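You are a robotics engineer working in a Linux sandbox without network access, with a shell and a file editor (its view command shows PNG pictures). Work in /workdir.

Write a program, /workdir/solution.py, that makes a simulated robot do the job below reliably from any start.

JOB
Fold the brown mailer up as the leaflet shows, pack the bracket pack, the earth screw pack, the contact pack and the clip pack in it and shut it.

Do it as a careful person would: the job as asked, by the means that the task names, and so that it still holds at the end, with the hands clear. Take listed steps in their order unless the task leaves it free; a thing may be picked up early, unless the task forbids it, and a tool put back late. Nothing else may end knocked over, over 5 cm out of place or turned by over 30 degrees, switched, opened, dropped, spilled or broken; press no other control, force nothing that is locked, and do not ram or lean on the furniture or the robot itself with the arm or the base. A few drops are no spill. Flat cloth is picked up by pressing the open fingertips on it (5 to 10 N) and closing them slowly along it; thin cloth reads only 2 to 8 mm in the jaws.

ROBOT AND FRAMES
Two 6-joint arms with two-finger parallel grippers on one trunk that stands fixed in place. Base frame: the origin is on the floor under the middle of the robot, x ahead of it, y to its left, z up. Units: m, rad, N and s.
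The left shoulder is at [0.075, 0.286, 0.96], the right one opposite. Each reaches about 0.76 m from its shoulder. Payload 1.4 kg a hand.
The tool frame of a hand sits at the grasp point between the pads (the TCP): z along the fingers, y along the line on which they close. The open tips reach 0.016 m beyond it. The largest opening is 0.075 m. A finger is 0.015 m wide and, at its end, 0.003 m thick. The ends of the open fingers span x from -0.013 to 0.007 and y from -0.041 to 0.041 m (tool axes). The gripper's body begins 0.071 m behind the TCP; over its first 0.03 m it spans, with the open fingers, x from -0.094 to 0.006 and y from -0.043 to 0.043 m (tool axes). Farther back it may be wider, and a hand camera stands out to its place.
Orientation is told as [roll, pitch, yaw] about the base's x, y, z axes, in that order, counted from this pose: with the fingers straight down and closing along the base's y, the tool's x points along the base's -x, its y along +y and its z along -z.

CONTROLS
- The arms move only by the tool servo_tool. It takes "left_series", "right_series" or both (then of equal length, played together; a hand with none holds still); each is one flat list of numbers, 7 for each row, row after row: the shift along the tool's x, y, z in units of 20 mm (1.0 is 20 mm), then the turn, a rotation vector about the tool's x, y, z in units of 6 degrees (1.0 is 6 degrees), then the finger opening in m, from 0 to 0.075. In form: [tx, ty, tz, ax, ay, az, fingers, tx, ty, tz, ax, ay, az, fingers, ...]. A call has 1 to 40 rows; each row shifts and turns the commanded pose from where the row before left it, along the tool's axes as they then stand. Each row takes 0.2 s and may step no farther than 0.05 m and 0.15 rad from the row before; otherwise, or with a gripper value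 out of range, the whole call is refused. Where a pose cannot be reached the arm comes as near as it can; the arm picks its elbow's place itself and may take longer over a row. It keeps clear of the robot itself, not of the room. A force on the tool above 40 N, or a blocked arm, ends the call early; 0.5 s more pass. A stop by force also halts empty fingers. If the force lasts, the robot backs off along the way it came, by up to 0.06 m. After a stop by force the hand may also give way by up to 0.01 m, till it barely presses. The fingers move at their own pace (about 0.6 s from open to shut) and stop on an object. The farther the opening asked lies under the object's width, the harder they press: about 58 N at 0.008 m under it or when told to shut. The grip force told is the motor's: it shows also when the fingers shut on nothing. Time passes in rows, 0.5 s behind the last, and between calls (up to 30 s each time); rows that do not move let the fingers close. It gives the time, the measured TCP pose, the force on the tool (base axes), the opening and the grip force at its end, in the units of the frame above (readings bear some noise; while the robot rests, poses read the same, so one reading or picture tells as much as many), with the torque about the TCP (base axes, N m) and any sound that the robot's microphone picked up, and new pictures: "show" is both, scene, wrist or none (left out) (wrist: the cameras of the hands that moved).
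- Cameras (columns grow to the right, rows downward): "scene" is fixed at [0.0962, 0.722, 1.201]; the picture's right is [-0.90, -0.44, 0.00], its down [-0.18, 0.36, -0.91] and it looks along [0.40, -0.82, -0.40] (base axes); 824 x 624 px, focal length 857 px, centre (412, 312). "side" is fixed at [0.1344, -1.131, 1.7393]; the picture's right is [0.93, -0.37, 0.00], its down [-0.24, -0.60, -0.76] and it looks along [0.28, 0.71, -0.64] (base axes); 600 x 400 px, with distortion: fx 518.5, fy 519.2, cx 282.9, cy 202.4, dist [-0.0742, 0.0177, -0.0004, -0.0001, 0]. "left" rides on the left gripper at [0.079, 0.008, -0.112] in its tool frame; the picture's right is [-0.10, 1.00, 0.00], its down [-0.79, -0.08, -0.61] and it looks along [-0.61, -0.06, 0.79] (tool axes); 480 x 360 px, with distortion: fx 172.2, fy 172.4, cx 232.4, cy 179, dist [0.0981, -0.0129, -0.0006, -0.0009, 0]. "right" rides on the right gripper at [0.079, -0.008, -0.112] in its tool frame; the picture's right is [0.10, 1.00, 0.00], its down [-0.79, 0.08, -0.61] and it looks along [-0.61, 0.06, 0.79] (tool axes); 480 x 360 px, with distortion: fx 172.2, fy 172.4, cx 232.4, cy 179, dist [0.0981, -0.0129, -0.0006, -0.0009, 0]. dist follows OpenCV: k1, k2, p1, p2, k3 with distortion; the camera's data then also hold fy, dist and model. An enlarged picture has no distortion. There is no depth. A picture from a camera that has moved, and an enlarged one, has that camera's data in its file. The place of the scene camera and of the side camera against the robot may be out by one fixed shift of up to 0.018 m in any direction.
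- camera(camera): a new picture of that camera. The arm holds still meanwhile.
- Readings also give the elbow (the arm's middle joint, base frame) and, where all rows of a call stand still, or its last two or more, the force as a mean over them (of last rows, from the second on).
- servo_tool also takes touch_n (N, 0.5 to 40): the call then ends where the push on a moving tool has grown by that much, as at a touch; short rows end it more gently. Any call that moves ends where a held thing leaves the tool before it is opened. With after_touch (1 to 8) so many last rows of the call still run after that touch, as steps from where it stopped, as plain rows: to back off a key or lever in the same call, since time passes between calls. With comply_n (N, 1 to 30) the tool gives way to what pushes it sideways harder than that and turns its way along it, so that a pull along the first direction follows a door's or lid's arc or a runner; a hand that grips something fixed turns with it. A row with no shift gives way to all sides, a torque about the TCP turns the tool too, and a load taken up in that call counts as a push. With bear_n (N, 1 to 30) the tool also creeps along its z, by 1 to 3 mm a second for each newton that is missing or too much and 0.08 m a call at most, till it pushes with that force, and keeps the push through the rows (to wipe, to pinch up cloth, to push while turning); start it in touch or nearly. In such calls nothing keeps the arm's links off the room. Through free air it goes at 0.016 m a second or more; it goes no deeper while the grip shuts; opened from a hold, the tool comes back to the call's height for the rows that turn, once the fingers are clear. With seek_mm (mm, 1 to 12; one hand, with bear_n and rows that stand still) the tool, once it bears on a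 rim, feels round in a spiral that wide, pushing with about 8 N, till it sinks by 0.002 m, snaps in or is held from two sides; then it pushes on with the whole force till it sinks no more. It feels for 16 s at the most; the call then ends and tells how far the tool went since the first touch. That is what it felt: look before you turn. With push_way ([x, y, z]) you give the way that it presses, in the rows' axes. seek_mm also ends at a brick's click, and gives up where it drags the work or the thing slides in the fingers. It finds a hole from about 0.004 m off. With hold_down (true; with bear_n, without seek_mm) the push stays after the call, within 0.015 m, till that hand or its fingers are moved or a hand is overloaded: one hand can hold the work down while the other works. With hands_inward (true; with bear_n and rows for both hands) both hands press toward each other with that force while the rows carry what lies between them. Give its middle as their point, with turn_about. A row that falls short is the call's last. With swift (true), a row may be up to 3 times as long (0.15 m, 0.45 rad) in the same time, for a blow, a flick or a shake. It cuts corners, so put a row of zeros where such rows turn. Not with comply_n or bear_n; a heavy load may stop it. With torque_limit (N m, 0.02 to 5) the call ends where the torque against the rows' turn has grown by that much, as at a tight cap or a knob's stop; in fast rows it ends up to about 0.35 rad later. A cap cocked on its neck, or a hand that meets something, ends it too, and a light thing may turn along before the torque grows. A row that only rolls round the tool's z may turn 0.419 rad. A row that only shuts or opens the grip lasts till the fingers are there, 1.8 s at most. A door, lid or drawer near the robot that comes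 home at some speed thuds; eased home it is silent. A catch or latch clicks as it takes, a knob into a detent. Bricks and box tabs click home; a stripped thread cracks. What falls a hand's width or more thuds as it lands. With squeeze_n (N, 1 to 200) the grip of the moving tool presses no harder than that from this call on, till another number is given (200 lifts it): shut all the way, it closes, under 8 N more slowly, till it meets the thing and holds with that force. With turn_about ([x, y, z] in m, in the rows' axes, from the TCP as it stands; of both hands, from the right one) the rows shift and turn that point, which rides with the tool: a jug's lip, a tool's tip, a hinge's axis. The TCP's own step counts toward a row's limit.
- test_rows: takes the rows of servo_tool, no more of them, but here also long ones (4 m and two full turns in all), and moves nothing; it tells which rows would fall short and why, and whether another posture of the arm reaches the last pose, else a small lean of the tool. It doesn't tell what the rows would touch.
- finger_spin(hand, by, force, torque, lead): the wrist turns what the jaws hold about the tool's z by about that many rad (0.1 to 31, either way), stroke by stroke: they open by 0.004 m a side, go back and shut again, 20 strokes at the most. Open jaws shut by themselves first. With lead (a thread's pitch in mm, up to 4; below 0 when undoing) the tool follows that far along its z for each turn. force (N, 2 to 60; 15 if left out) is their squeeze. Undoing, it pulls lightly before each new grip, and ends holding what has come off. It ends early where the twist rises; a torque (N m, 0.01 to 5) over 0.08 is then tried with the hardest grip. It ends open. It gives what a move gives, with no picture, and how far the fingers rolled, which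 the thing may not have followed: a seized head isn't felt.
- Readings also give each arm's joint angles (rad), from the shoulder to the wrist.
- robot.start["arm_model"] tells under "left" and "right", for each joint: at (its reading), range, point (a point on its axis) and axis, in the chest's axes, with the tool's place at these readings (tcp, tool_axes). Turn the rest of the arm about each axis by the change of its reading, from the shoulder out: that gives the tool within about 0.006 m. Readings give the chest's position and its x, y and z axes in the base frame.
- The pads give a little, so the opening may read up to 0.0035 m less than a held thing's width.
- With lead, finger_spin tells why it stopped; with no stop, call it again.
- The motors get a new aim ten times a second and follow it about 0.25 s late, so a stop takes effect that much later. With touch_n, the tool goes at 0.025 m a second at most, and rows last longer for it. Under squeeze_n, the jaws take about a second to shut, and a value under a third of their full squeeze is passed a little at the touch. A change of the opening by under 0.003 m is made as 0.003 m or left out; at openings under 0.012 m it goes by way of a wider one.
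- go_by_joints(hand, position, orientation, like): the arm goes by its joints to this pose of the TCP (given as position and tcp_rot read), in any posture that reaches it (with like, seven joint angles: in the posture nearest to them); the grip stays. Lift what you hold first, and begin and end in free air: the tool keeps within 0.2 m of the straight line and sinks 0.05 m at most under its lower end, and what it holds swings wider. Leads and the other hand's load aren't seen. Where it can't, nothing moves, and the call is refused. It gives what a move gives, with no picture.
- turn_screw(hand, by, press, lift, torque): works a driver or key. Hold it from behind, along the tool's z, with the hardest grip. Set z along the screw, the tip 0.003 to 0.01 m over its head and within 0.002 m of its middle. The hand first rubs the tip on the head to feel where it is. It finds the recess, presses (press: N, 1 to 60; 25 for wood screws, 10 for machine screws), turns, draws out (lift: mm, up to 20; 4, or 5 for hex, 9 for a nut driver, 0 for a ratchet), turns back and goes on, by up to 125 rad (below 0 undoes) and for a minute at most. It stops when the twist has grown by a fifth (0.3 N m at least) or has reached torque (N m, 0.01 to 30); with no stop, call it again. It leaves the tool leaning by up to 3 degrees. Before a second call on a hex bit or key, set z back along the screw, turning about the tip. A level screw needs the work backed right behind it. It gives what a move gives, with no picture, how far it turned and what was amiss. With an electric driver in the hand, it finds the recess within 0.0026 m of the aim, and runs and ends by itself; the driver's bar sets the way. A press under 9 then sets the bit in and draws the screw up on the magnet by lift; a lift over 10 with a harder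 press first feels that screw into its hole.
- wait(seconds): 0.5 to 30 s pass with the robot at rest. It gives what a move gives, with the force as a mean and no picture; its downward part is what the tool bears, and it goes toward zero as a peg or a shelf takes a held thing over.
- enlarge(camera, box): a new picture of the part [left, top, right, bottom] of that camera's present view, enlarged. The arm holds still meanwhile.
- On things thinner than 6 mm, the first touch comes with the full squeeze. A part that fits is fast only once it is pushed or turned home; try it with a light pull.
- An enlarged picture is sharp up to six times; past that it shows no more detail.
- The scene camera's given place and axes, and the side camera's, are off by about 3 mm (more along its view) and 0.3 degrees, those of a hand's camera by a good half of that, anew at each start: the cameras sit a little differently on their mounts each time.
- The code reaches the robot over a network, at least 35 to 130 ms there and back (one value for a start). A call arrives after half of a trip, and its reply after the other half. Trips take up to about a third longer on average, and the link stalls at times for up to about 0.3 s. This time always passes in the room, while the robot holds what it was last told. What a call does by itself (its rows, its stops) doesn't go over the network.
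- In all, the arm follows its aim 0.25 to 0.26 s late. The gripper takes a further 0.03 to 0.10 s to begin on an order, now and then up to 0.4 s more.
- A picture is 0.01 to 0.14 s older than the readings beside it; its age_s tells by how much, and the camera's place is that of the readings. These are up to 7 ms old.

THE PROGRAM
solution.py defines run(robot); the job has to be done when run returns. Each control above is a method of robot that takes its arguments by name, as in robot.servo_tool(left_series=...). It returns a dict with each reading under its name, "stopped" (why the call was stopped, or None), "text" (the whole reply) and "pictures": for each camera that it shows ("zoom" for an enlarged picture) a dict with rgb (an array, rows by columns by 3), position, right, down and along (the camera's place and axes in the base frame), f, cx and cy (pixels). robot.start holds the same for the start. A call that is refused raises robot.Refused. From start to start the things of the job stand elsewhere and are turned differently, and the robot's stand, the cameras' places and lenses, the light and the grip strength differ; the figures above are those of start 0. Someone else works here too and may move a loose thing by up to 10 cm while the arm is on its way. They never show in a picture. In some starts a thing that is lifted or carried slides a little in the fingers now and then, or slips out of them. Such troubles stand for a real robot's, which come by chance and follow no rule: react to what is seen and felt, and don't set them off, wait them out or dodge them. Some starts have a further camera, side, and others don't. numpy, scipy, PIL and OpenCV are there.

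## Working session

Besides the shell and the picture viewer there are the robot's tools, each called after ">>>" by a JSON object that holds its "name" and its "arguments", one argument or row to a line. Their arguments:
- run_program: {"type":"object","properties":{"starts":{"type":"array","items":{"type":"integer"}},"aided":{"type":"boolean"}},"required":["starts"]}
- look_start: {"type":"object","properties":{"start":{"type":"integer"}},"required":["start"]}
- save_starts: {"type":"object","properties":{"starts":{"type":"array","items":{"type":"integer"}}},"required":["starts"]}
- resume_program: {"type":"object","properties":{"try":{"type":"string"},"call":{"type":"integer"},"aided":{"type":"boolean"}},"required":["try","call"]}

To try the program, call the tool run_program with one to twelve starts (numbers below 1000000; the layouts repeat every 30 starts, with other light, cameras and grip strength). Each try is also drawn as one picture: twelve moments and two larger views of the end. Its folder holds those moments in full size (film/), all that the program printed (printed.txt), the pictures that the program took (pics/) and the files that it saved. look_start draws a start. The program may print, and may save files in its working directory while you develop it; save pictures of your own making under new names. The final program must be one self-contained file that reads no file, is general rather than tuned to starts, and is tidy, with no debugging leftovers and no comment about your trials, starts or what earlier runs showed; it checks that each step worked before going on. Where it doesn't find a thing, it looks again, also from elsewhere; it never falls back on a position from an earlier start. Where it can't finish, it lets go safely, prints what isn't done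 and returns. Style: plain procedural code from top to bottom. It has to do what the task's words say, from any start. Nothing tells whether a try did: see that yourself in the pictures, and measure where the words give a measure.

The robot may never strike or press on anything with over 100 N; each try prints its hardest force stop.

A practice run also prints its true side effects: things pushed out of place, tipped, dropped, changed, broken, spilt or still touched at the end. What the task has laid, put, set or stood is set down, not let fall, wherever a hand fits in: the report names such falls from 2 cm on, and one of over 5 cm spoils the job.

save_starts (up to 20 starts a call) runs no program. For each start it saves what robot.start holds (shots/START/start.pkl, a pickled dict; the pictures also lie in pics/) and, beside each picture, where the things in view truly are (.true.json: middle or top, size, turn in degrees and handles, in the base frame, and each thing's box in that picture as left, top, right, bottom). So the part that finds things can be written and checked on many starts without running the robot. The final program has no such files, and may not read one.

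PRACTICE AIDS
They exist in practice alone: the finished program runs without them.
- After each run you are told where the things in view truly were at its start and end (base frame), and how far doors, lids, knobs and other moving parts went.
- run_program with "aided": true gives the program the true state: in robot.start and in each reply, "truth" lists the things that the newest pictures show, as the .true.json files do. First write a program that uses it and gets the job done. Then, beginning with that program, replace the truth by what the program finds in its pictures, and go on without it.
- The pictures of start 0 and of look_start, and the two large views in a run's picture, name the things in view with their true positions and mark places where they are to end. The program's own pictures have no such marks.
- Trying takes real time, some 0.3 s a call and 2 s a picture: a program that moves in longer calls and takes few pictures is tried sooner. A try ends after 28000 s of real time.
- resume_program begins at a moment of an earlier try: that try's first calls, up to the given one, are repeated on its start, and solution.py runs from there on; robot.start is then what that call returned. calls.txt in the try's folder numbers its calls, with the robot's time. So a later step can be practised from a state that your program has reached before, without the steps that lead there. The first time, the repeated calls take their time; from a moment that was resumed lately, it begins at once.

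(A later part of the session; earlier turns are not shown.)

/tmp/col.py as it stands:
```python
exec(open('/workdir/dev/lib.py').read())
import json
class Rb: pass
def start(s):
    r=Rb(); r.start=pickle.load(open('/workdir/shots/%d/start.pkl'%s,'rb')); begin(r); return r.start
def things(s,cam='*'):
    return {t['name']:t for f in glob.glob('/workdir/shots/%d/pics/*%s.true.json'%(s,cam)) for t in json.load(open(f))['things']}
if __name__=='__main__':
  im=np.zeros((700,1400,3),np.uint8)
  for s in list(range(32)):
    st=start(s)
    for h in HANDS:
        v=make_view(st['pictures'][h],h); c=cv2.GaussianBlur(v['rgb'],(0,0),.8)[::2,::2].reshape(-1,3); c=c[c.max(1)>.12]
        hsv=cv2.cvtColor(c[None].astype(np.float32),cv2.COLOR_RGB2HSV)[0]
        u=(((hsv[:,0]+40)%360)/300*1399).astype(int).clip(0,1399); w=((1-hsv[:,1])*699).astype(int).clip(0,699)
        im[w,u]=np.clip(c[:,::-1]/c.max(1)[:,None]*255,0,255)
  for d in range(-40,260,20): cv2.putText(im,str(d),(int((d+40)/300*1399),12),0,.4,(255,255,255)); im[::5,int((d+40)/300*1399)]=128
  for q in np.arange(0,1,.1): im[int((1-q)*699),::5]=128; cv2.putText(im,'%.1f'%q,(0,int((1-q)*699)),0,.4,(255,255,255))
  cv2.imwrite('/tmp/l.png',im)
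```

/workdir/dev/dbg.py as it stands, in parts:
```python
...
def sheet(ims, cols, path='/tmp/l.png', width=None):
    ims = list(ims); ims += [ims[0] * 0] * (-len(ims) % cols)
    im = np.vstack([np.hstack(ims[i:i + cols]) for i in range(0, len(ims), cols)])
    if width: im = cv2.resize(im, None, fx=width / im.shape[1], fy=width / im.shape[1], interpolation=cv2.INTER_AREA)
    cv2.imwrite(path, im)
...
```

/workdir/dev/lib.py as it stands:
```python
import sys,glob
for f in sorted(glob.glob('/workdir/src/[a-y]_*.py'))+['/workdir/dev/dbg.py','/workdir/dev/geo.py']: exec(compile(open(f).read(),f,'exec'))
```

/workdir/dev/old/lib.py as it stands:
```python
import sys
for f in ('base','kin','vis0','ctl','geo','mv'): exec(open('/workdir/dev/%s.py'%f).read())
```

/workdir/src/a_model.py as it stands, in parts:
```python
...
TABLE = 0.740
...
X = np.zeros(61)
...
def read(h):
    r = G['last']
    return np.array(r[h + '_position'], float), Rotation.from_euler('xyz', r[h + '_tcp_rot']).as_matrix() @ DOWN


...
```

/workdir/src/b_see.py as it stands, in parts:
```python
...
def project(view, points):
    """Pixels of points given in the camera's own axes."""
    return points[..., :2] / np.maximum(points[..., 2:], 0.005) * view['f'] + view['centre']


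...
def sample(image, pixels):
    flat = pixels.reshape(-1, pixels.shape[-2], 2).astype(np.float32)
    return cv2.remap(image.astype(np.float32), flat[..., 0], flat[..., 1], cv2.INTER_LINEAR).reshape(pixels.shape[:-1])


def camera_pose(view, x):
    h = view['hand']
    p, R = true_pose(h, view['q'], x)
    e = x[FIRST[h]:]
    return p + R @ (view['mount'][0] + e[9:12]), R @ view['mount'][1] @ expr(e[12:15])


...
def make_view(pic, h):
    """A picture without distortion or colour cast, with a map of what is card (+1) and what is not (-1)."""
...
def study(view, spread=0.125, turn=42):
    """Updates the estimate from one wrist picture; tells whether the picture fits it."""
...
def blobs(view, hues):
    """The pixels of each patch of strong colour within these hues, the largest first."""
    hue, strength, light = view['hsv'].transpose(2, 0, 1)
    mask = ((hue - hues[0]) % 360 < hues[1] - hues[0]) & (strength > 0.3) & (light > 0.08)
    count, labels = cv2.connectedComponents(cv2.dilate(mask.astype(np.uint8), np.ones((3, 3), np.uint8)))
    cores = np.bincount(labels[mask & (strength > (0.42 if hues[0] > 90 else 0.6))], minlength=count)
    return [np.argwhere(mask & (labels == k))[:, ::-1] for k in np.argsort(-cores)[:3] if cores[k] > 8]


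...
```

View /tmp/l.png

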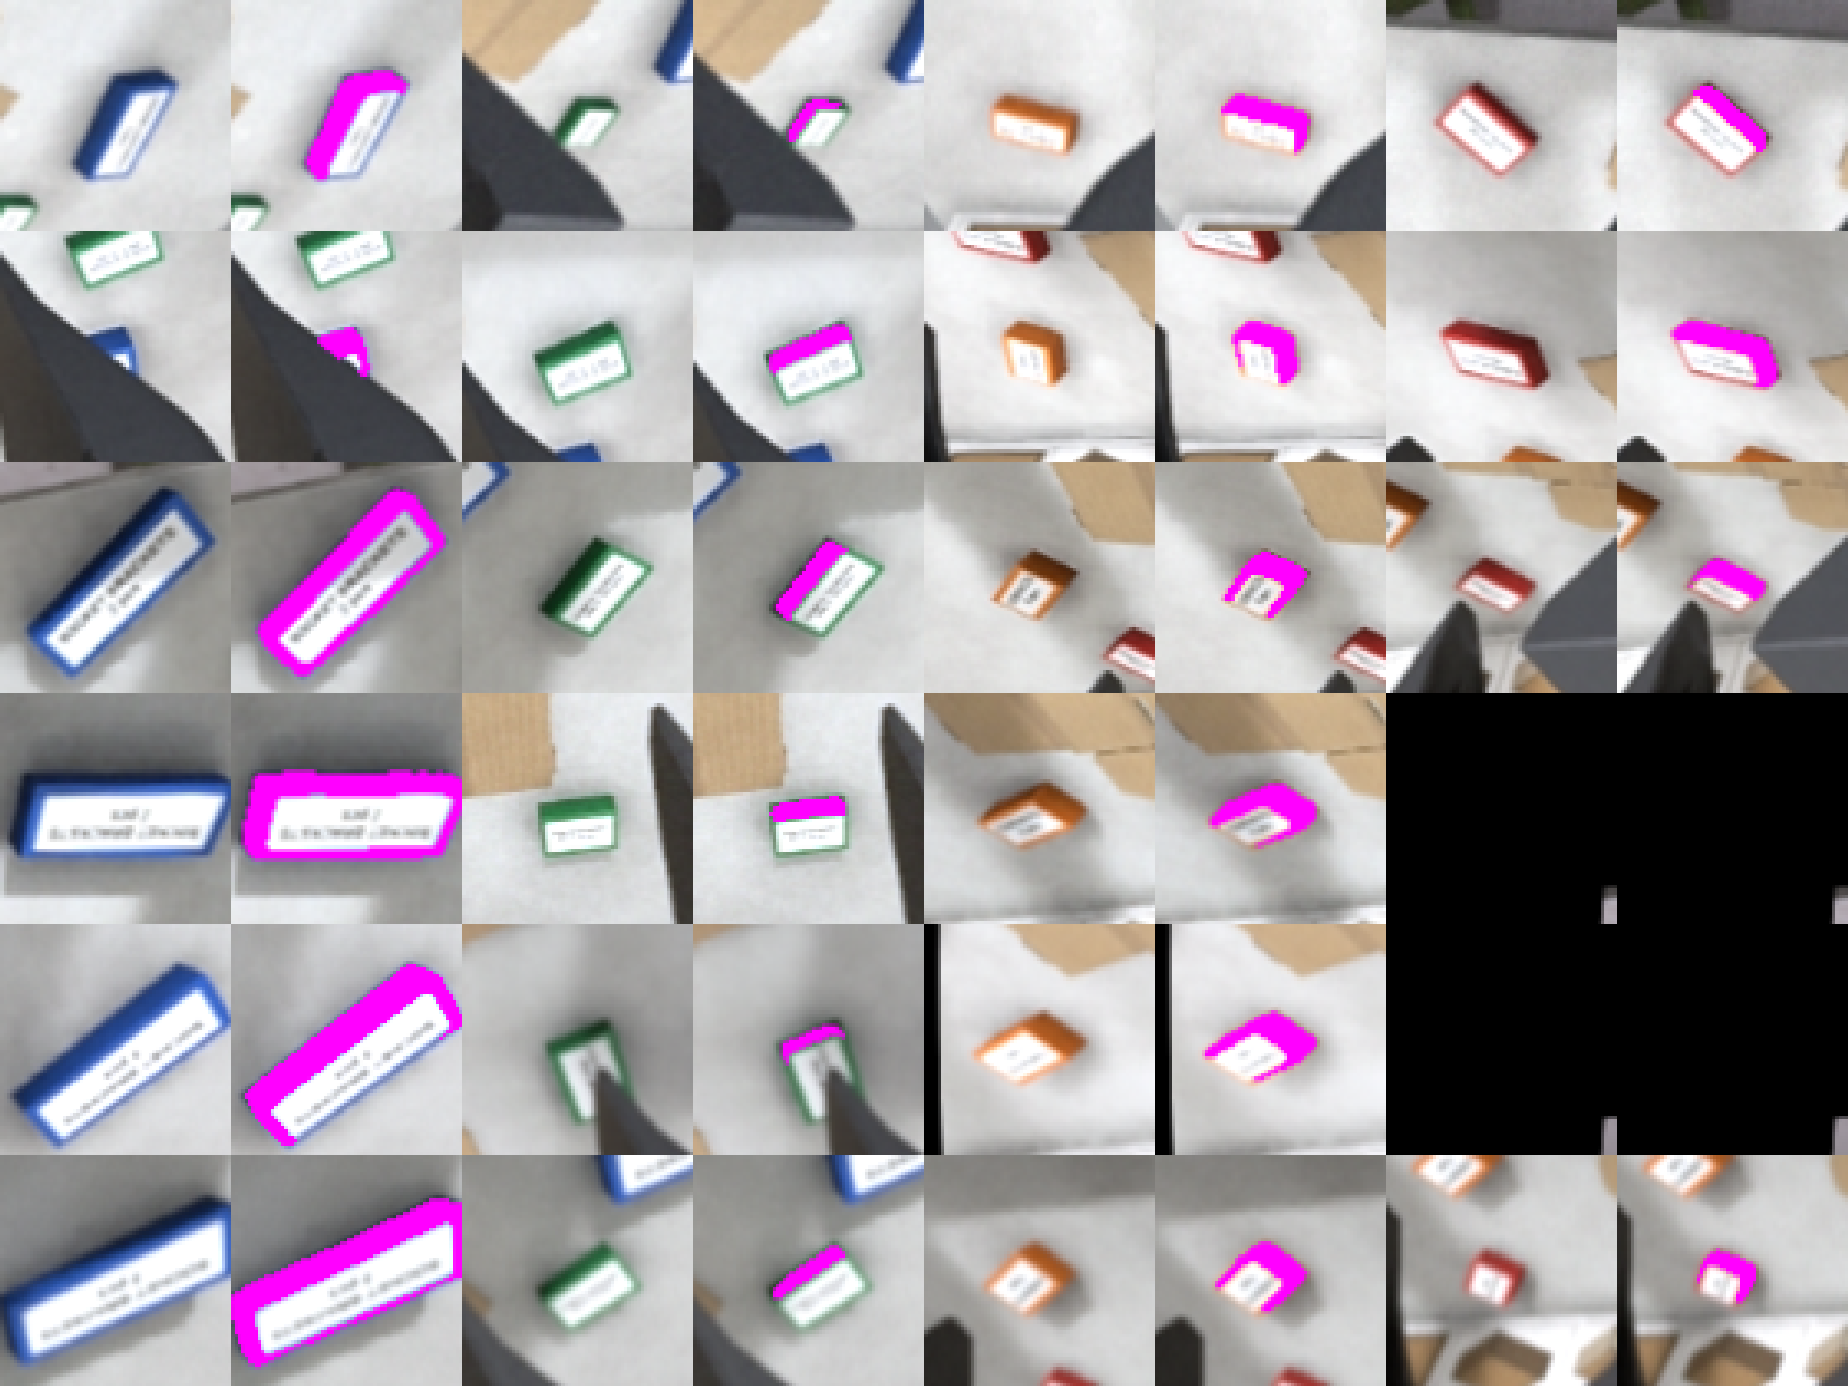

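```bash
cd /workdir; sed -i "s/& (strength > 0.3) & (light > 0.08)/\& ((strength > 0.3) | (strength * light > 0.09)) \& (light > 0.08)/" src/b_see.py
cat > /tmp/t1.py <<'E'
exec(open('/tmp/col.py').read().split("if __name__")[0])
import os
ims=[]
for s,h in ((0,'right'),(3,'left'),(6,'right'),(13,'left'),(13,'right'),(27,'left'),(27,'right'),(26,'left'),(22,'left'),(8,'left'),(17,'left'),(9,'right')):
    st=start(s); v=make_view(st['pictures'][h],h); T=things(s); m=T['brown mailer']; X[:3]=[*m['centre'][:2],np.radians((m['yaw']+270)%360-180)]
    study(v)
    c, C = camera_pose(v, X)
    xs, ys = np.arange(0.1, 0.45, 0.004), np.arange(-0.5, 0.5, 0.004)
    uv = project(v, (np.array([[(x, y, TABLE) for y in ys] for x in xs]) - c) @ C)
    r,g,b=(np.log(sample(cv2.GaussianBlur(v['rgb'][..., i],(0,0),1), uv) + 0.02) for i in range(3))
    im=np.clip(np.exp(np.dstack([b,g,r]))*200,0,255); mg=np.clip(128+1500*(g-(r+b)/2),0,255); rg=np.clip(128+1000*(g-r),0,255)
    ims.append(cv2.resize(np.vstack([im,np.dstack([mg]*3),np.dstack([rg]*3)]).astype(np.uint8),None,fx=1.8,fy=1.8))
sheet(ims,4)
E
python /tmp/t1.py
```

```text
(no output)
```

View /tmp/l.png

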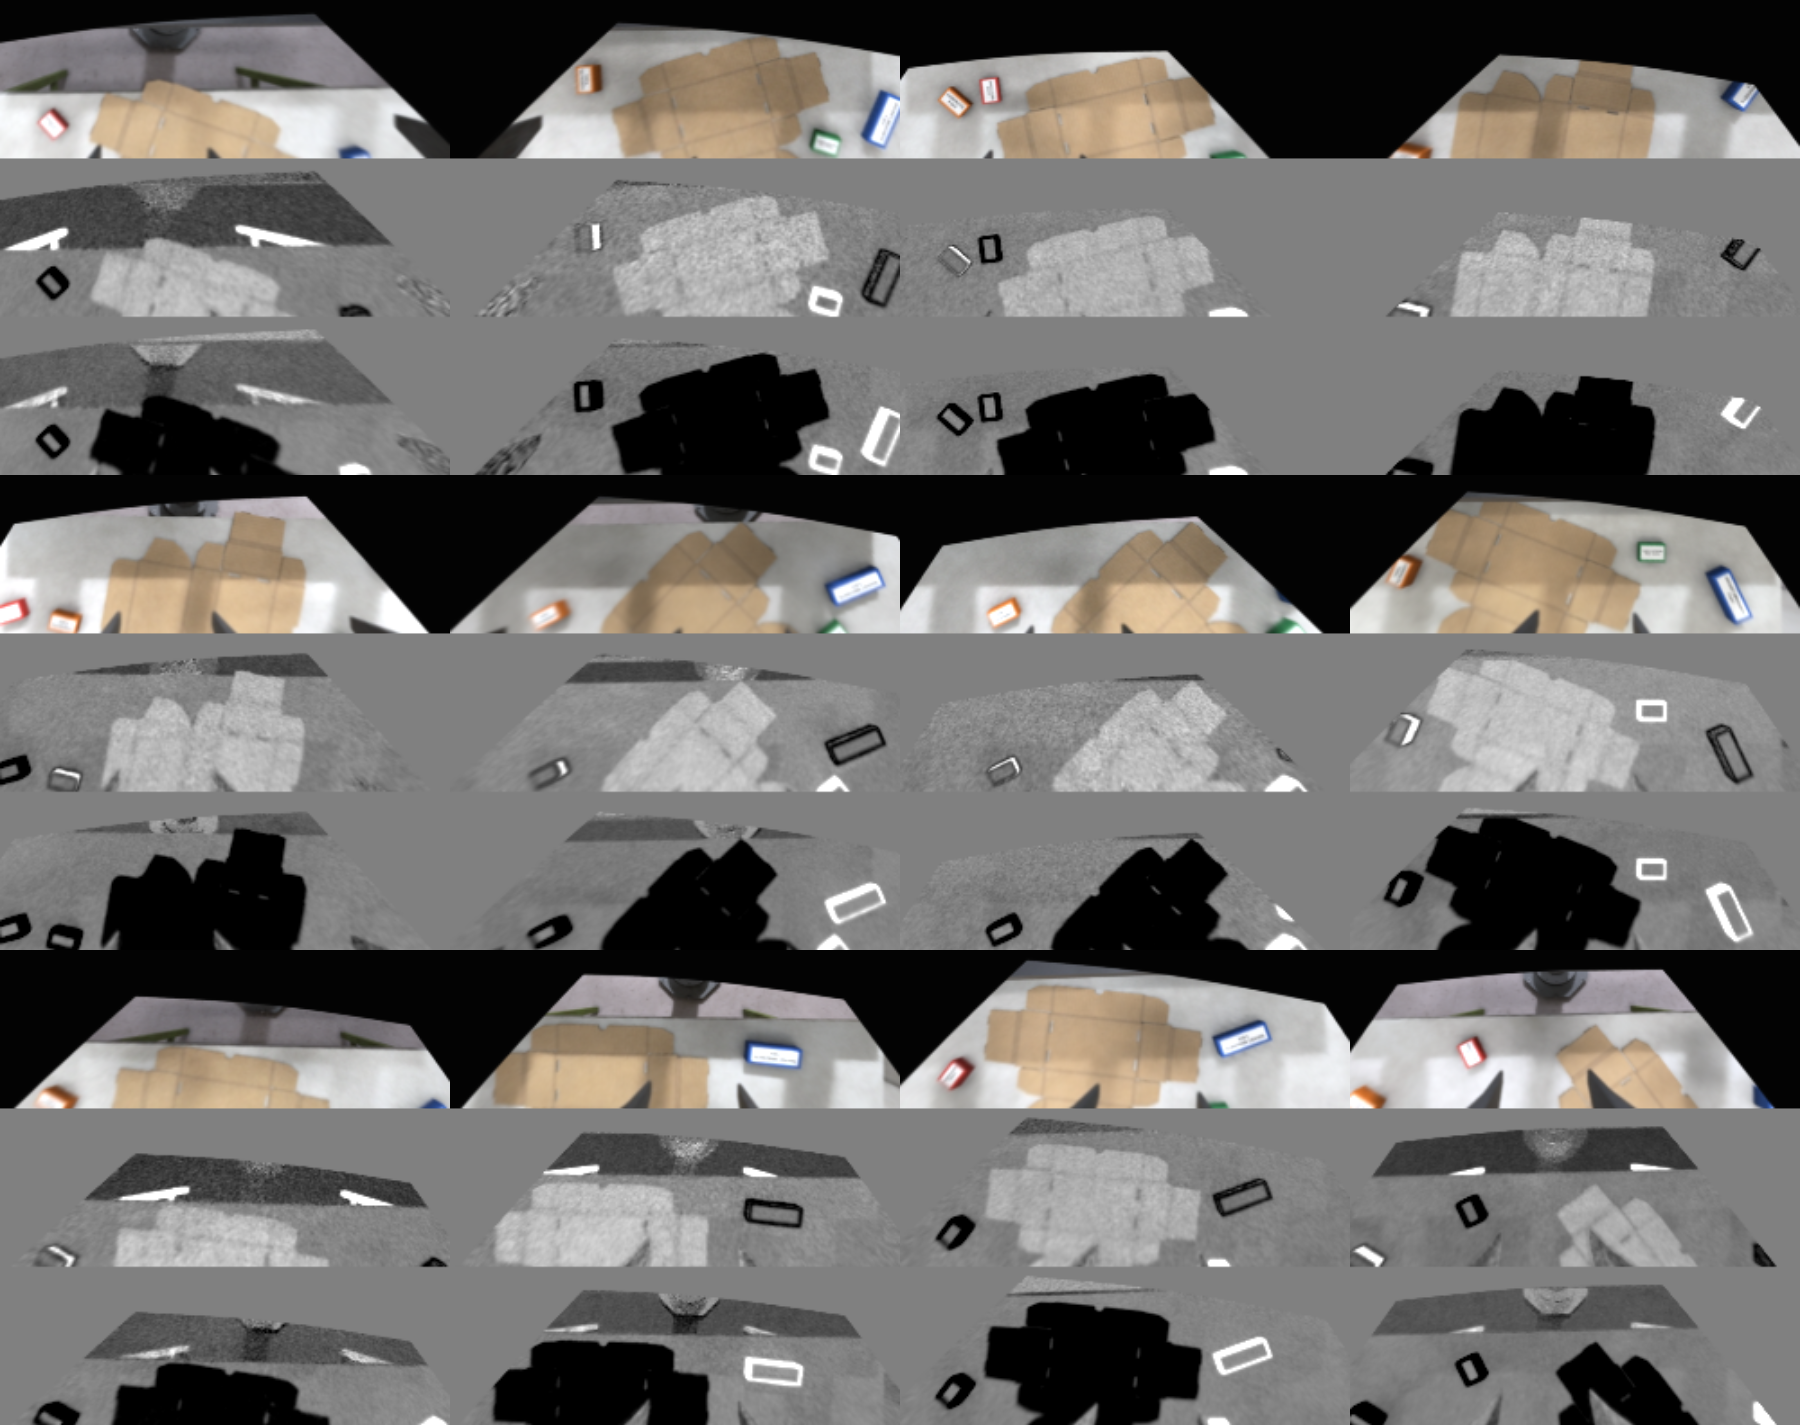

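```bash
cd /workdir; cat dev/e16.py dev/e15.py dev/e24.py /tmp/t.py; sed -n 1,171p dev/osim.py
```

```text
def run(robot):
    restore(robot); G['min']=1.5
    go('left', parked('left'))
    o='right'
    take_front_wall(o); mark('g')
    carry(o,.39,-.04,25); note('carried',o); mark('c')
    for t in (8,16,22,28,34,40,46):
        go(o,on_front_wall(o,22,0,t,2),turn=.05); note('tilt%d'%t,o); print(G['last']['right_tcp_rot'],G['last']['right_wrist_torque'])
    call('camera',camera='scene')
    go(o,*[on_front_wall(o,22,0,t,2) for t in (30,15,0)],turn=.05); note('back',o)
    go(o,on_front_wall(o,22,.04),still=2,squeeze_n=200); go(o,on_front_wall(o,110,.04)); note('off',o)
    print(truth().get('brown mailer'))
def run(robot):
    restore(robot); G['min']=1.5
    go(  'left', parked('left'))
    fold_back_wall('left'); 
    expect('back wall',75,10); expect('lid',0,3); disturb(5,2)
    for h in HANDS:
        reach(h,spot(h,(-60,200,150),(-25,-25,-30),OPEN)); look(h)
    mark('back'); dump()
def st(tag,h='right'):
    print(tag, tip_place(h).round(1), 'w%.1f'%(1000*G['last'][h+'_gripper_width']), 'F',G['last'][h+'_contact_force'], *['%s %.1f'%(n,now(h+' '+n)) for n in ('outer wall','wall top','inner wall')], extra())
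def run(robot):
    restore(robot); G['min']=1.5; G['early']=1
    h,o='right','left'
    roll_side(h,True); mark('rolled'); x=-12
    P=lambda y,z,roll,w,down=0: spot(h,(x,y,z),pitched(h,-30,roll,0),w,0,(0,0,-down))
    go(h,P(93,14,0,.028),step=.006); st('low')
    go(h,P(95,16,8,.024),step=.006); st('rolled')
    for w in (.018,.012,0):
        go(h,P(99.8-w*400,18,8,w),still=2,squeeze_n=60); st('pinch')
    go(h,P(99.8,18,0,0),still=2); st('straight')
    go(h,P(99.8,16,0,0,10),still=2); st('down')
    for n in (20,10,6):
        go(h,P(99.8,14,0,0,12),still=4,squeeze_n=n); st('light %d'%n)
    for w in (.013,.02,.04):
        go(h,P(99.8,14,0,w,3),still=2,squeeze_n=60); st('open')
    call('wait',seconds=2); st('end')
    mark('side_'+h); dump()
exec(open('/workdir/dev/lib.py').read()); exec(open('/workdir/dev/osim.py').read()); exec(open('/workdir/dev/'+sys.argv[1]+'.py').read())
pk=[('bracket pack',(110,40,24),.426,.355,-137),('earth screw pack',(55,40,18),.58,.215,-172),('contact pack',(58,36,20),.422,-.367,-88),('clip pack',(52,38,18),.507,-.272,115)]
S=osetup(box=(.405,0,0),mu=.6,folds={'lid':-12,'tuck flap':51},lock=TRAY,load=.0,packs=pk)
run(S)
# offline physics stand-in for the robot (dev only); exec after lib.py
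import mujoco, copy
START0=pickle.load(open('/workdir/shots/20/start.pkl','rb'))
KP=STIFFNESS; BAND=LAG
def panels():
    Pn={'base':(None,None,None,0,rect(-61.5,61.5,-103.2,103.2)),
        'front wall':('base',(-61.5,0),(0,1,0),200,rect(-124.6,-63,-100,100)),
        'back wall':('base',(61.5,0),(0,-1,0),200,rect(63,124.6,-100,100)),
        'lid':('back wall',(124.6,0),(0,-1,0),185,rect(126,244.2,-92.3,92.3)),
        'tuck flap':('lid',(244.2,0),(0,-1,0),174,[(245.5,-87),(282,-87),(301,-76),(304,-65),(304,65),(301,76),(282,87),(245.5,87)])}
    for n,g in (('left',1),('right',-1)):
        m=lambda L,sx=1:[(sx*x,g*y) for x,y in L]
        ear=[(65.5,103),(122.8,103),(121,134),(106.5,156.8),(69,156.8),(65.5,153)]
        Pn[n+' front ear']=('front wall',(0,g*100),(g,0,0),57,m(ear,-1)); Pn[n+' back ear']=('back wall',(0,g*100),(g,0,0),57,m(ear))
        Pn[n+' outer wall']=('base',(0,g*103.2),(g,0,0),127,m(rect(-63.5,63.5,104.5,166.3)))
        Pn[n+' wall top']=(n+' outer wall',(0,g*166.3),(g,0,0),119,m(rect(-59.5,59.5,166.3,173)))
        Pn[n+' inner wall']=(n+' wall top',(0,g*173),(g,0,0),119,m([(-59.5,173),(59.5,173),(56,233.5),(-56,233.5)]))
        Pn[n+' lid wing']=('lid',(0,g*92.2),(g,0,0),111,m([(127,93),(131,106),(141,120),(158,133.5),(180,146),(220.5,146),(238.5,93)]))
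    return Pn
OPANELS=panels()
def model(box=(0.42,0,0),mu=0.8,packs=()):
    meshes=[]; V=lambda a:' '.join('%.5f'%x for x in np.ravel(a))
    def mesh(p,name,cls):
        meshes.append('<mesh name="%s" vertex="%s"/>'%(name,V(p))); return '<geom name="%s" mesh="%s" class="%s"/>'%(name,name,cls)
    arms=''
    for h in ('left','right'):
        a=ARM[h]; L,F=links(h); prev=np.zeros(3); s=''
        for k in range(6):
            c=a['point'][k]
            s+='<body name="%s%d" pos="%s" gravcomp="1"><inertial pos="0 0 0" mass="%g" diaginertia=".002 .002 .002"/><joint name="%s%d" axis="%s" armature="%g" damping="%g" frictionloss="%g" solimpfriction=".99 .999 .001" solreffriction=".005 1"/>'%(h,k,V(c-prev),[.1,1.,1.,.5,.4,.6][k],h,k,V(a['axis'][k]),.03 if k<3 else .005,6 if k<3 else 1.0,KP[k]*BAND[k]); prev=c
            for i,p in enumerate(L.get(k,[])): s+=mesh(p-c,'%s.l%d.%d'%(h[0],k,i),'arm')
        for sd,ps in F.items():
            s+='<body name="%sf%d" gravcomp="1"><inertial pos="0 0 0" mass=".05" diaginertia="1e-4 1e-4 1e-4"/><joint name="%sf%d" type="slide" axis="%s" armature="1" damping="60" range="0 .0375" solreflimit=".005 1"/>'%(h,sd,h,sd,V(sd*a['R'][:,1]))
            for i,p in enumerate(ps): s+=mesh(p-prev,'%s.f%+d.%d'%(h[0],sd,i),'arm')
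            s+='</body>'
        arms+=s+'</body>'*6
    def panel(n,o):
        par,c,ax,L,poly=OPANELS[n]; c=np.array([*(c or (0,0)),0])/1000
        s='<body name="%s" pos="%s">'%(n,V(c-o))
        s+='<joint name="%s" axis="%s" range="-1.5 3.1" armature="2e-5" damping="%g" stiffness="1"/>'%(n,V(ax),L*4e-5) if par else '<freejoint/>'
        s+=mesh(np.array([(x,y,z) for x,y in poly for z in (-1.45,1.45)])/1000-c,n,'card')
        return s+''.join(panel(k,c) for k in OPANELS if OPANELS[k][0]==n)+'</body>'
    b=panel('base',np.zeros(3))
    b=b.replace('<body name="base" pos="0.00000 0.00000 0.00000">','<body name="base" pos="%g %g .7415" euler="0 0 %g">'%(box[0],box[1],np.radians(box[2])))
    pk=''.join('<body name="%s" pos="%s" euler="0 0 %g"><freejoint/><geom name="%s" type="box" size="%s" class="card" density="500"/></body>'%(n,V([x,y,.74+sz[2]/2000]),np.radians(a),n,V(np.array(sz)/2000)) for n,sz,x,y,a in packs)
    eq=''.join('<joint joint1="%sf1" joint2="%sf-1" solref=".005 1"/>'%(h,h) for h in ARM)
    return mujoco.MjModel.from_xml_string('''<mujoco><compiler angle="radian"/><option timestep=".002" integrator="implicitfast" cone="elliptic" impratio="10"/>
<default><geom solref=".005 1" solimp=".98 .999 .001"/><default class="arm"><geom type="mesh" contype="2" conaffinity="1" friction="%g"/></default><default class="card"><geom type="mesh" contype="1" conaffinity="1" friction=".6" density="200"/></default></default>
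<asset>%s</asset><worldbody><geom name="table" type="plane" size="1 1 1" pos="0 0 .74" friction=".35" priority="1"/><geom name="slab" type="box" size=".125 .45 .03" pos=".035 0 .85" contype="0" conaffinity="0"/>%s%s%s</worldbody><equality>%s</equality></mujoco>'''%(mu,''.join(meshes),arms,b,pk,eq))
class Kin:
    def __init__(s,m):
        s.m=m; s.d=mujoco.MjData(m); nm=[m.geom(i).name for i in range(m.ngeom)]; s.nm=nm
        s.g={h:[i for i,n in enumerate(nm) if n.startswith(h[0]+'.')] for h in ARM}; s.slab=nm.index('slab')
        s.adr={h:m.joint(h+'0').qposadr[0] for h in ARM}; s.cards=[nm.index(n) for n in OPANELS]
    def put(s,h,q,w):
        s.d.qpos[s.adr[h]:s.adr[h]+6]=q-ARM[h]['at']; s.d.qpos[s.adr[h]+6:s.adr[h]+8]=w/2
    def dist(s,A,B,mx=0.08):
        m,d=s.m,s.d; A=np.array(A); B=np.array(B)
        lo=np.linalg.norm(d.geom_xpos[A][:,None]-d.geom_xpos[B],axis=2)-m.geom_rbound[A][:,None]-m.geom_rbound[B]; best=(mx,None,None)
        for k in np.argsort(lo,axis=None):
            i,j=divmod(k,len(B))
            if lo[i,j]>best[0]: break
            x=mujoco.mj_geomDistance(m,d,A[i],B[j],mx,None)
            if x==0: x=mujoco.mj_geomDistance(m,d,B[j],A[i],mx*1.7,None)
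            if x==0: continue
            if x<best[0]: best=(x,s.nm[A[i]],s.nm[B[j]])
        return best
    def gaps(s):
        mujoco.mj_kinematics(s.m,s.d)
        return s.dist(s.g['left'],s.g['right']), min(s.dist([i for i in s.g[h] if '.l1' not in s.nm[i]],[s.slab]) for h in ARM)
class Sim:
    def __init__(s,box=(0.42,0,0),mu=0.8,packs=(),keep=0.6,stiff=1.0,off=None,folds=None,lock=None,load=0):
        load_arms(START0); s.m=m=model(box,mu,packs); s.d=d=mujoco.MjData(m); s.K=Kin(m); s.keep=keep
        s.hn=[n for n in OPANELS if OPANELS[n][0]]; s.j=np.array([m.joint(n).id for n in s.hn]); s.qa=m.jnt_qposadr[s.j]
        s.ty=np.array([OPANELS[n][3] for n in s.hn])*1e-3*stiff; s.top=np.zeros(len(s.j)); s.rest=np.zeros(len(s.j))
        s.off=off or {h:np.zeros(6) for h in ARM}; s.packs=[p[0] for p in packs]
        s.q={h:ARM[h]['at'].copy() for h in ARM}; s.aim={h:s.q[h].copy() for h in ARM}; s.cmd={h:fk(h,s.q[h]) for h in ARM}
        s.w={h:.075 for h in ARM}; s.wa=dict(s.w); s.sq={h:58. for h in ARM}
        s.adr=s.K.adr; s.dof={h:m.joint(h+'0').dofadr[0] for h in ARM}
        for h in ARM: d.qpos[s.adr[h]+6:s.adr[h]+8]=.0375; d.qpos[s.adr[h]:s.adr[h]+6]=s.off[h]
        s.lock=lock or {}; b=m.body('base'); b.inertia[:]*=1+load/b.mass[0]/2; b.mass[0]+=load
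        for n in s.lock: m.dof_armature[m.joint(n).dofadr[0]]=2e-4; m.dof_damping[m.joint(n).dofadr[0]]=.05
        for n,a in {**(folds or {}),**s.lock}.items():
            i=s.hn.index(n); d.qpos[s.qa[i]]=np.radians(a); s.top[i]=np.radians(a/keep+9.5); s.rest[i]=np.radians(a)-(s.top[i]-np.radians(a))/3
        s.touch={}; s.warn={}; s.frames=[]; s.peak=np.zeros(len(s.j)); s.crease(); mujoco.mj_forward(m,d)
        s.start=dict(s.reply(),arm_model=START0['arm_model']); s.start['chest position']=START0['chest position']
    def crease(s):
        th=s.d.qpos[s.qa]; y=np.radians(9.5); s.top=np.maximum(s.top,np.abs(th)); rng=(y+(1-s.keep)*np.maximum(s.top-y,0))/.75
        s.rest=np.clip(s.rest,th-rng,th+np.minimum(rng,np.radians(42))); s.peak=np.maximum(s.peak,th)
        k1=.8*s.ty/rng; k2=.2*s.ty/.02; s.r2=np.clip(getattr(s,'r2',th+.02*(th>0)),th-.02,th+.02)
        s.m.qpos_spring[s.qa]=(k1*s.rest+k2*s.r2)/(k1+k2); s.m.jnt_stiffness[s.j]=k1+k2
        for n,a in getattr(s,'lock',{}).items(): i=s.hn.index(n); s.m.qpos_spring[s.qa[i]]=np.radians(a); s.m.jnt_stiffness[s.j[i]]=6
    def read(s,h): return s.d.qpos[s.adr[h]:s.adr[h]+6]+ARM[h]['at']-s.off[h]
    def run(s,T,q1=None):
        m,d=s.m,s.d; n=int(round(T/.004)); q0=dict(s.q)
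        for i in range(n):
            for h in ARM:
                if q1 and h in q1: s.q[h]=q0[h]+(q1[h]-q0[h])*(i+1)/n
                s.aim[h]+=(s.q[h]-s.aim[h])*.035; k=s.dof[h]
                d.qfrc_applied[k:k+6]=KP*(s.aim[h]-s.read(h))
                w=2*d.qpos[s.adr[h]+6]; s.wa[h]+=np.clip(s.w[h]-(.008 if s.w[h]==0 else 0)-s.wa[h],-5e-4,5e-4)
                d.qfrc_applied[k+6:k+8]=np.clip((s.wa[h]-w)*7000,-s.sq[h],40)
            s.crease(); mujoco.mj_step(m,d,2)
            if i%10==0:
                f=np.zeros(6); tot={}
                for c in range(d.ncon):
                    a,b=(s.K.nm[g] for g in d.contact.geom[c])
                    if a[1]=='.' or b[1]=='.' or (a in s.packs)!=(b in s.packs) and 'table' not in (a,b):
                        mujoco.mj_contactForce(m,d,c,f); k=tuple(sorted((a,b),key=lambda x:x[1]!='.')); tot[k]=tot.get(k,0)+f[0]
                for k,v in tot.items():
                    if v>.15: s.touch[k]=max(s.touch.get(k,0),v)
    def reply(s,**k):
        r=dict(stopped=None,text='',pictures={},t=s.d.time,**k)
        for h in ARM:
            q=s.read(h); p,R=fk(h,q); J=fk(h,q,True)[2]
            r[h+'_position']=list(p); r[h+'_tcp_rot']=list(Rotation.from_matrix(R@DOWN).as_euler('xyz')); r[h+'_joint angles']=list(np.insert(q,2,0))
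            r[h+'_gripper_width']=max(0,2*s.d.qpos[s.adr[h]+6]); r[h+'_contact_force']=''
        b=s.d.body('base'); R=b.xmat.reshape(3,3)
        r['truth']=[dict(name='brown mailer',centre=np.round(b.xpos,4).tolist(),yaw=round(float(np.degrees(np.arctan2(R[1,0],R[0,0]))-90),1),tilt=round(float(np.degrees(np.arccos(min(1,R[2,2])))),1))]
        r['truth']+=[dict(name='brown mailer '+n,now=float(np.degrees(s.d.qpos[a])),centre=s.d.body(n).xipos.tolist()) for n,a in zip(s.hn,s.qa)]
        for n in s.packs: R=s.d.body(n).xmat.reshape(3,3); r['truth'].append(dict(name=n,centre=np.round(s.d.body(n).xpos,4).tolist(),yaw=float(np.degrees(np.arctan2(R[1,0],R[0,0])))))
        return r
    def servo_tool(s,left_series=None,right_series=None,squeeze_n=None,**k):
        rows={h:np.reshape(x,(-1,7)) for h,x in (('left',left_series),('right',right_series)) if x is not None}
        for h in rows:
            if squeeze_n: s.sq[h]=min(58,squeeze_n)
        for i in range(len(next(iter(rows.values())))):
            q1={}
            for h,x in rows.items():
                p,R=s.cmd[h]; s.cmd[h]=(p+R@x[i,:3]*.02,R@expr(x[i,3:6]*np.radians(6))); s.w[h]=x[i,6]
                q1[h],e=ik(h,*s.cmd[h],s.q[h])
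                if e>1e-3: s.warn['reach '+h]=max(s.warn.get('reach '+h,0),round(e*1000))
            s.run(.2,q1)
            for h in ARM: s.K.put(h,s.read(h)+s.off[h],2*s.d.qpos[s.adr[h]+6])
            for x,a,b in s.K.gaps():
                if x<.015 and x!=0: s.warn[a+'/'+b]=min(s.warn.get(a+'/'+b,99),round(x*1000))
        s.run(.56); return s.reply()
    def wait(s,seconds): s.run(min(seconds,1)); return s.reply()
    def camera(s,**k): return s.reply()
    enlarge=camera
    def news(s):
        t=' '.join('%s>%s:%.0f'%(a,''.join(w[0] for w in b.split()) if ' ' in b else b,v) for (a,b),v in sorted(s.touch.items()) if not (b.endswith('wall') and '.f' in a and v>12 and not G.get('all'))); w=dict(s.warn); s.touch={}; s.warn={}
        return t+(' WARN %s'%w if w else '')
    def snap(s,tag=''):
        m,d=s.m,s.d; P=[]
        for i,n in enumerate(s.K.nm):
            if n=='table': continue
            if m.geom_type[i]==7: k=m.geom_dataid[i]; v=m.mesh_vert[m.mesh_vertadr[k]:m.mesh_vertadr[k]+m.mesh_vertnum[k]]
            else: v=boxp(*[(-x,x) for x in m.geom_size[i]])
            P.append((n,v@d.geom_xmat[i].reshape(3,3).T+d.geom_xpos[i]))
        s.frames.append((tag,P))
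    def film(s,views=((200,35),),cols=4,S=330,span=.5,c=None):
        ims=[]
        for tag,P in s.frames:
          for az,el in views:
            a,e=np.radians([az,el]); f=np.array([np.cos(e)*np.cos(a),np.cos(e)*np.sin(a),np.sin(e)]); r=np.array([-np.sin(a),np.cos(a),0]); u=np.cross(f,r)
            im=np.full((S,S,3),240,np.uint8); o=np.array(c if c is not None else dict(P)['base'].mean(0)+[0,0,.08])
            for n,v in sorted(P,key=lambda x:x[1].mean(0)@f if x[0]!='base' else -9):
                if n=='slab' or '.l1' in n: continue
                H=(cv2.convexHull(np.float32(np.c_[(v-o)@r,-(v-o)@u]*S/span+S/2))*8).astype(np.int32); ov=im.copy()
                col=(200,120,120) if n[:2]=='l.' else (120,170,120) if n[:2]=='r.' else (110,170,215) if n in OPANELS else (90,90,230)
                cv2.fillConvexPoly(ov,H,col,cv2.LINE_AA,3); im=cv2.addWeighted(ov,.6,im,.4,0); cv2.polylines(im,[H],True,(30,30,30),1,cv2.LINE_AA,3)
            cv2.putText(im,str(tag),(3,14),0,.5,(0,0,200),1); ims.append(im)
        ims+=[ims[0]*0]*(-len(ims)%cols)
        cv2.imwrite('/tmp/l.png',np.vstack([np.hstack(ims[i:i+cols]) for i in range(0,len(ims),cols)]))
def osetup(**k):
    S=Sim(**k); G.clear(); begin(S); G['sim']=S; PLAY[:]=0
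    go_both({h:[parked(h)] for h in HANDS}); look('left')
    return S

TRAY={'front wall':88.8,'back wall':89,**{h+' '+n:a for h in HANDS for n,a in (('front ear',89.5),('back ear',89.5),('outer wall',89.6),('wall top',80),('inner wall',99.5))}}
```

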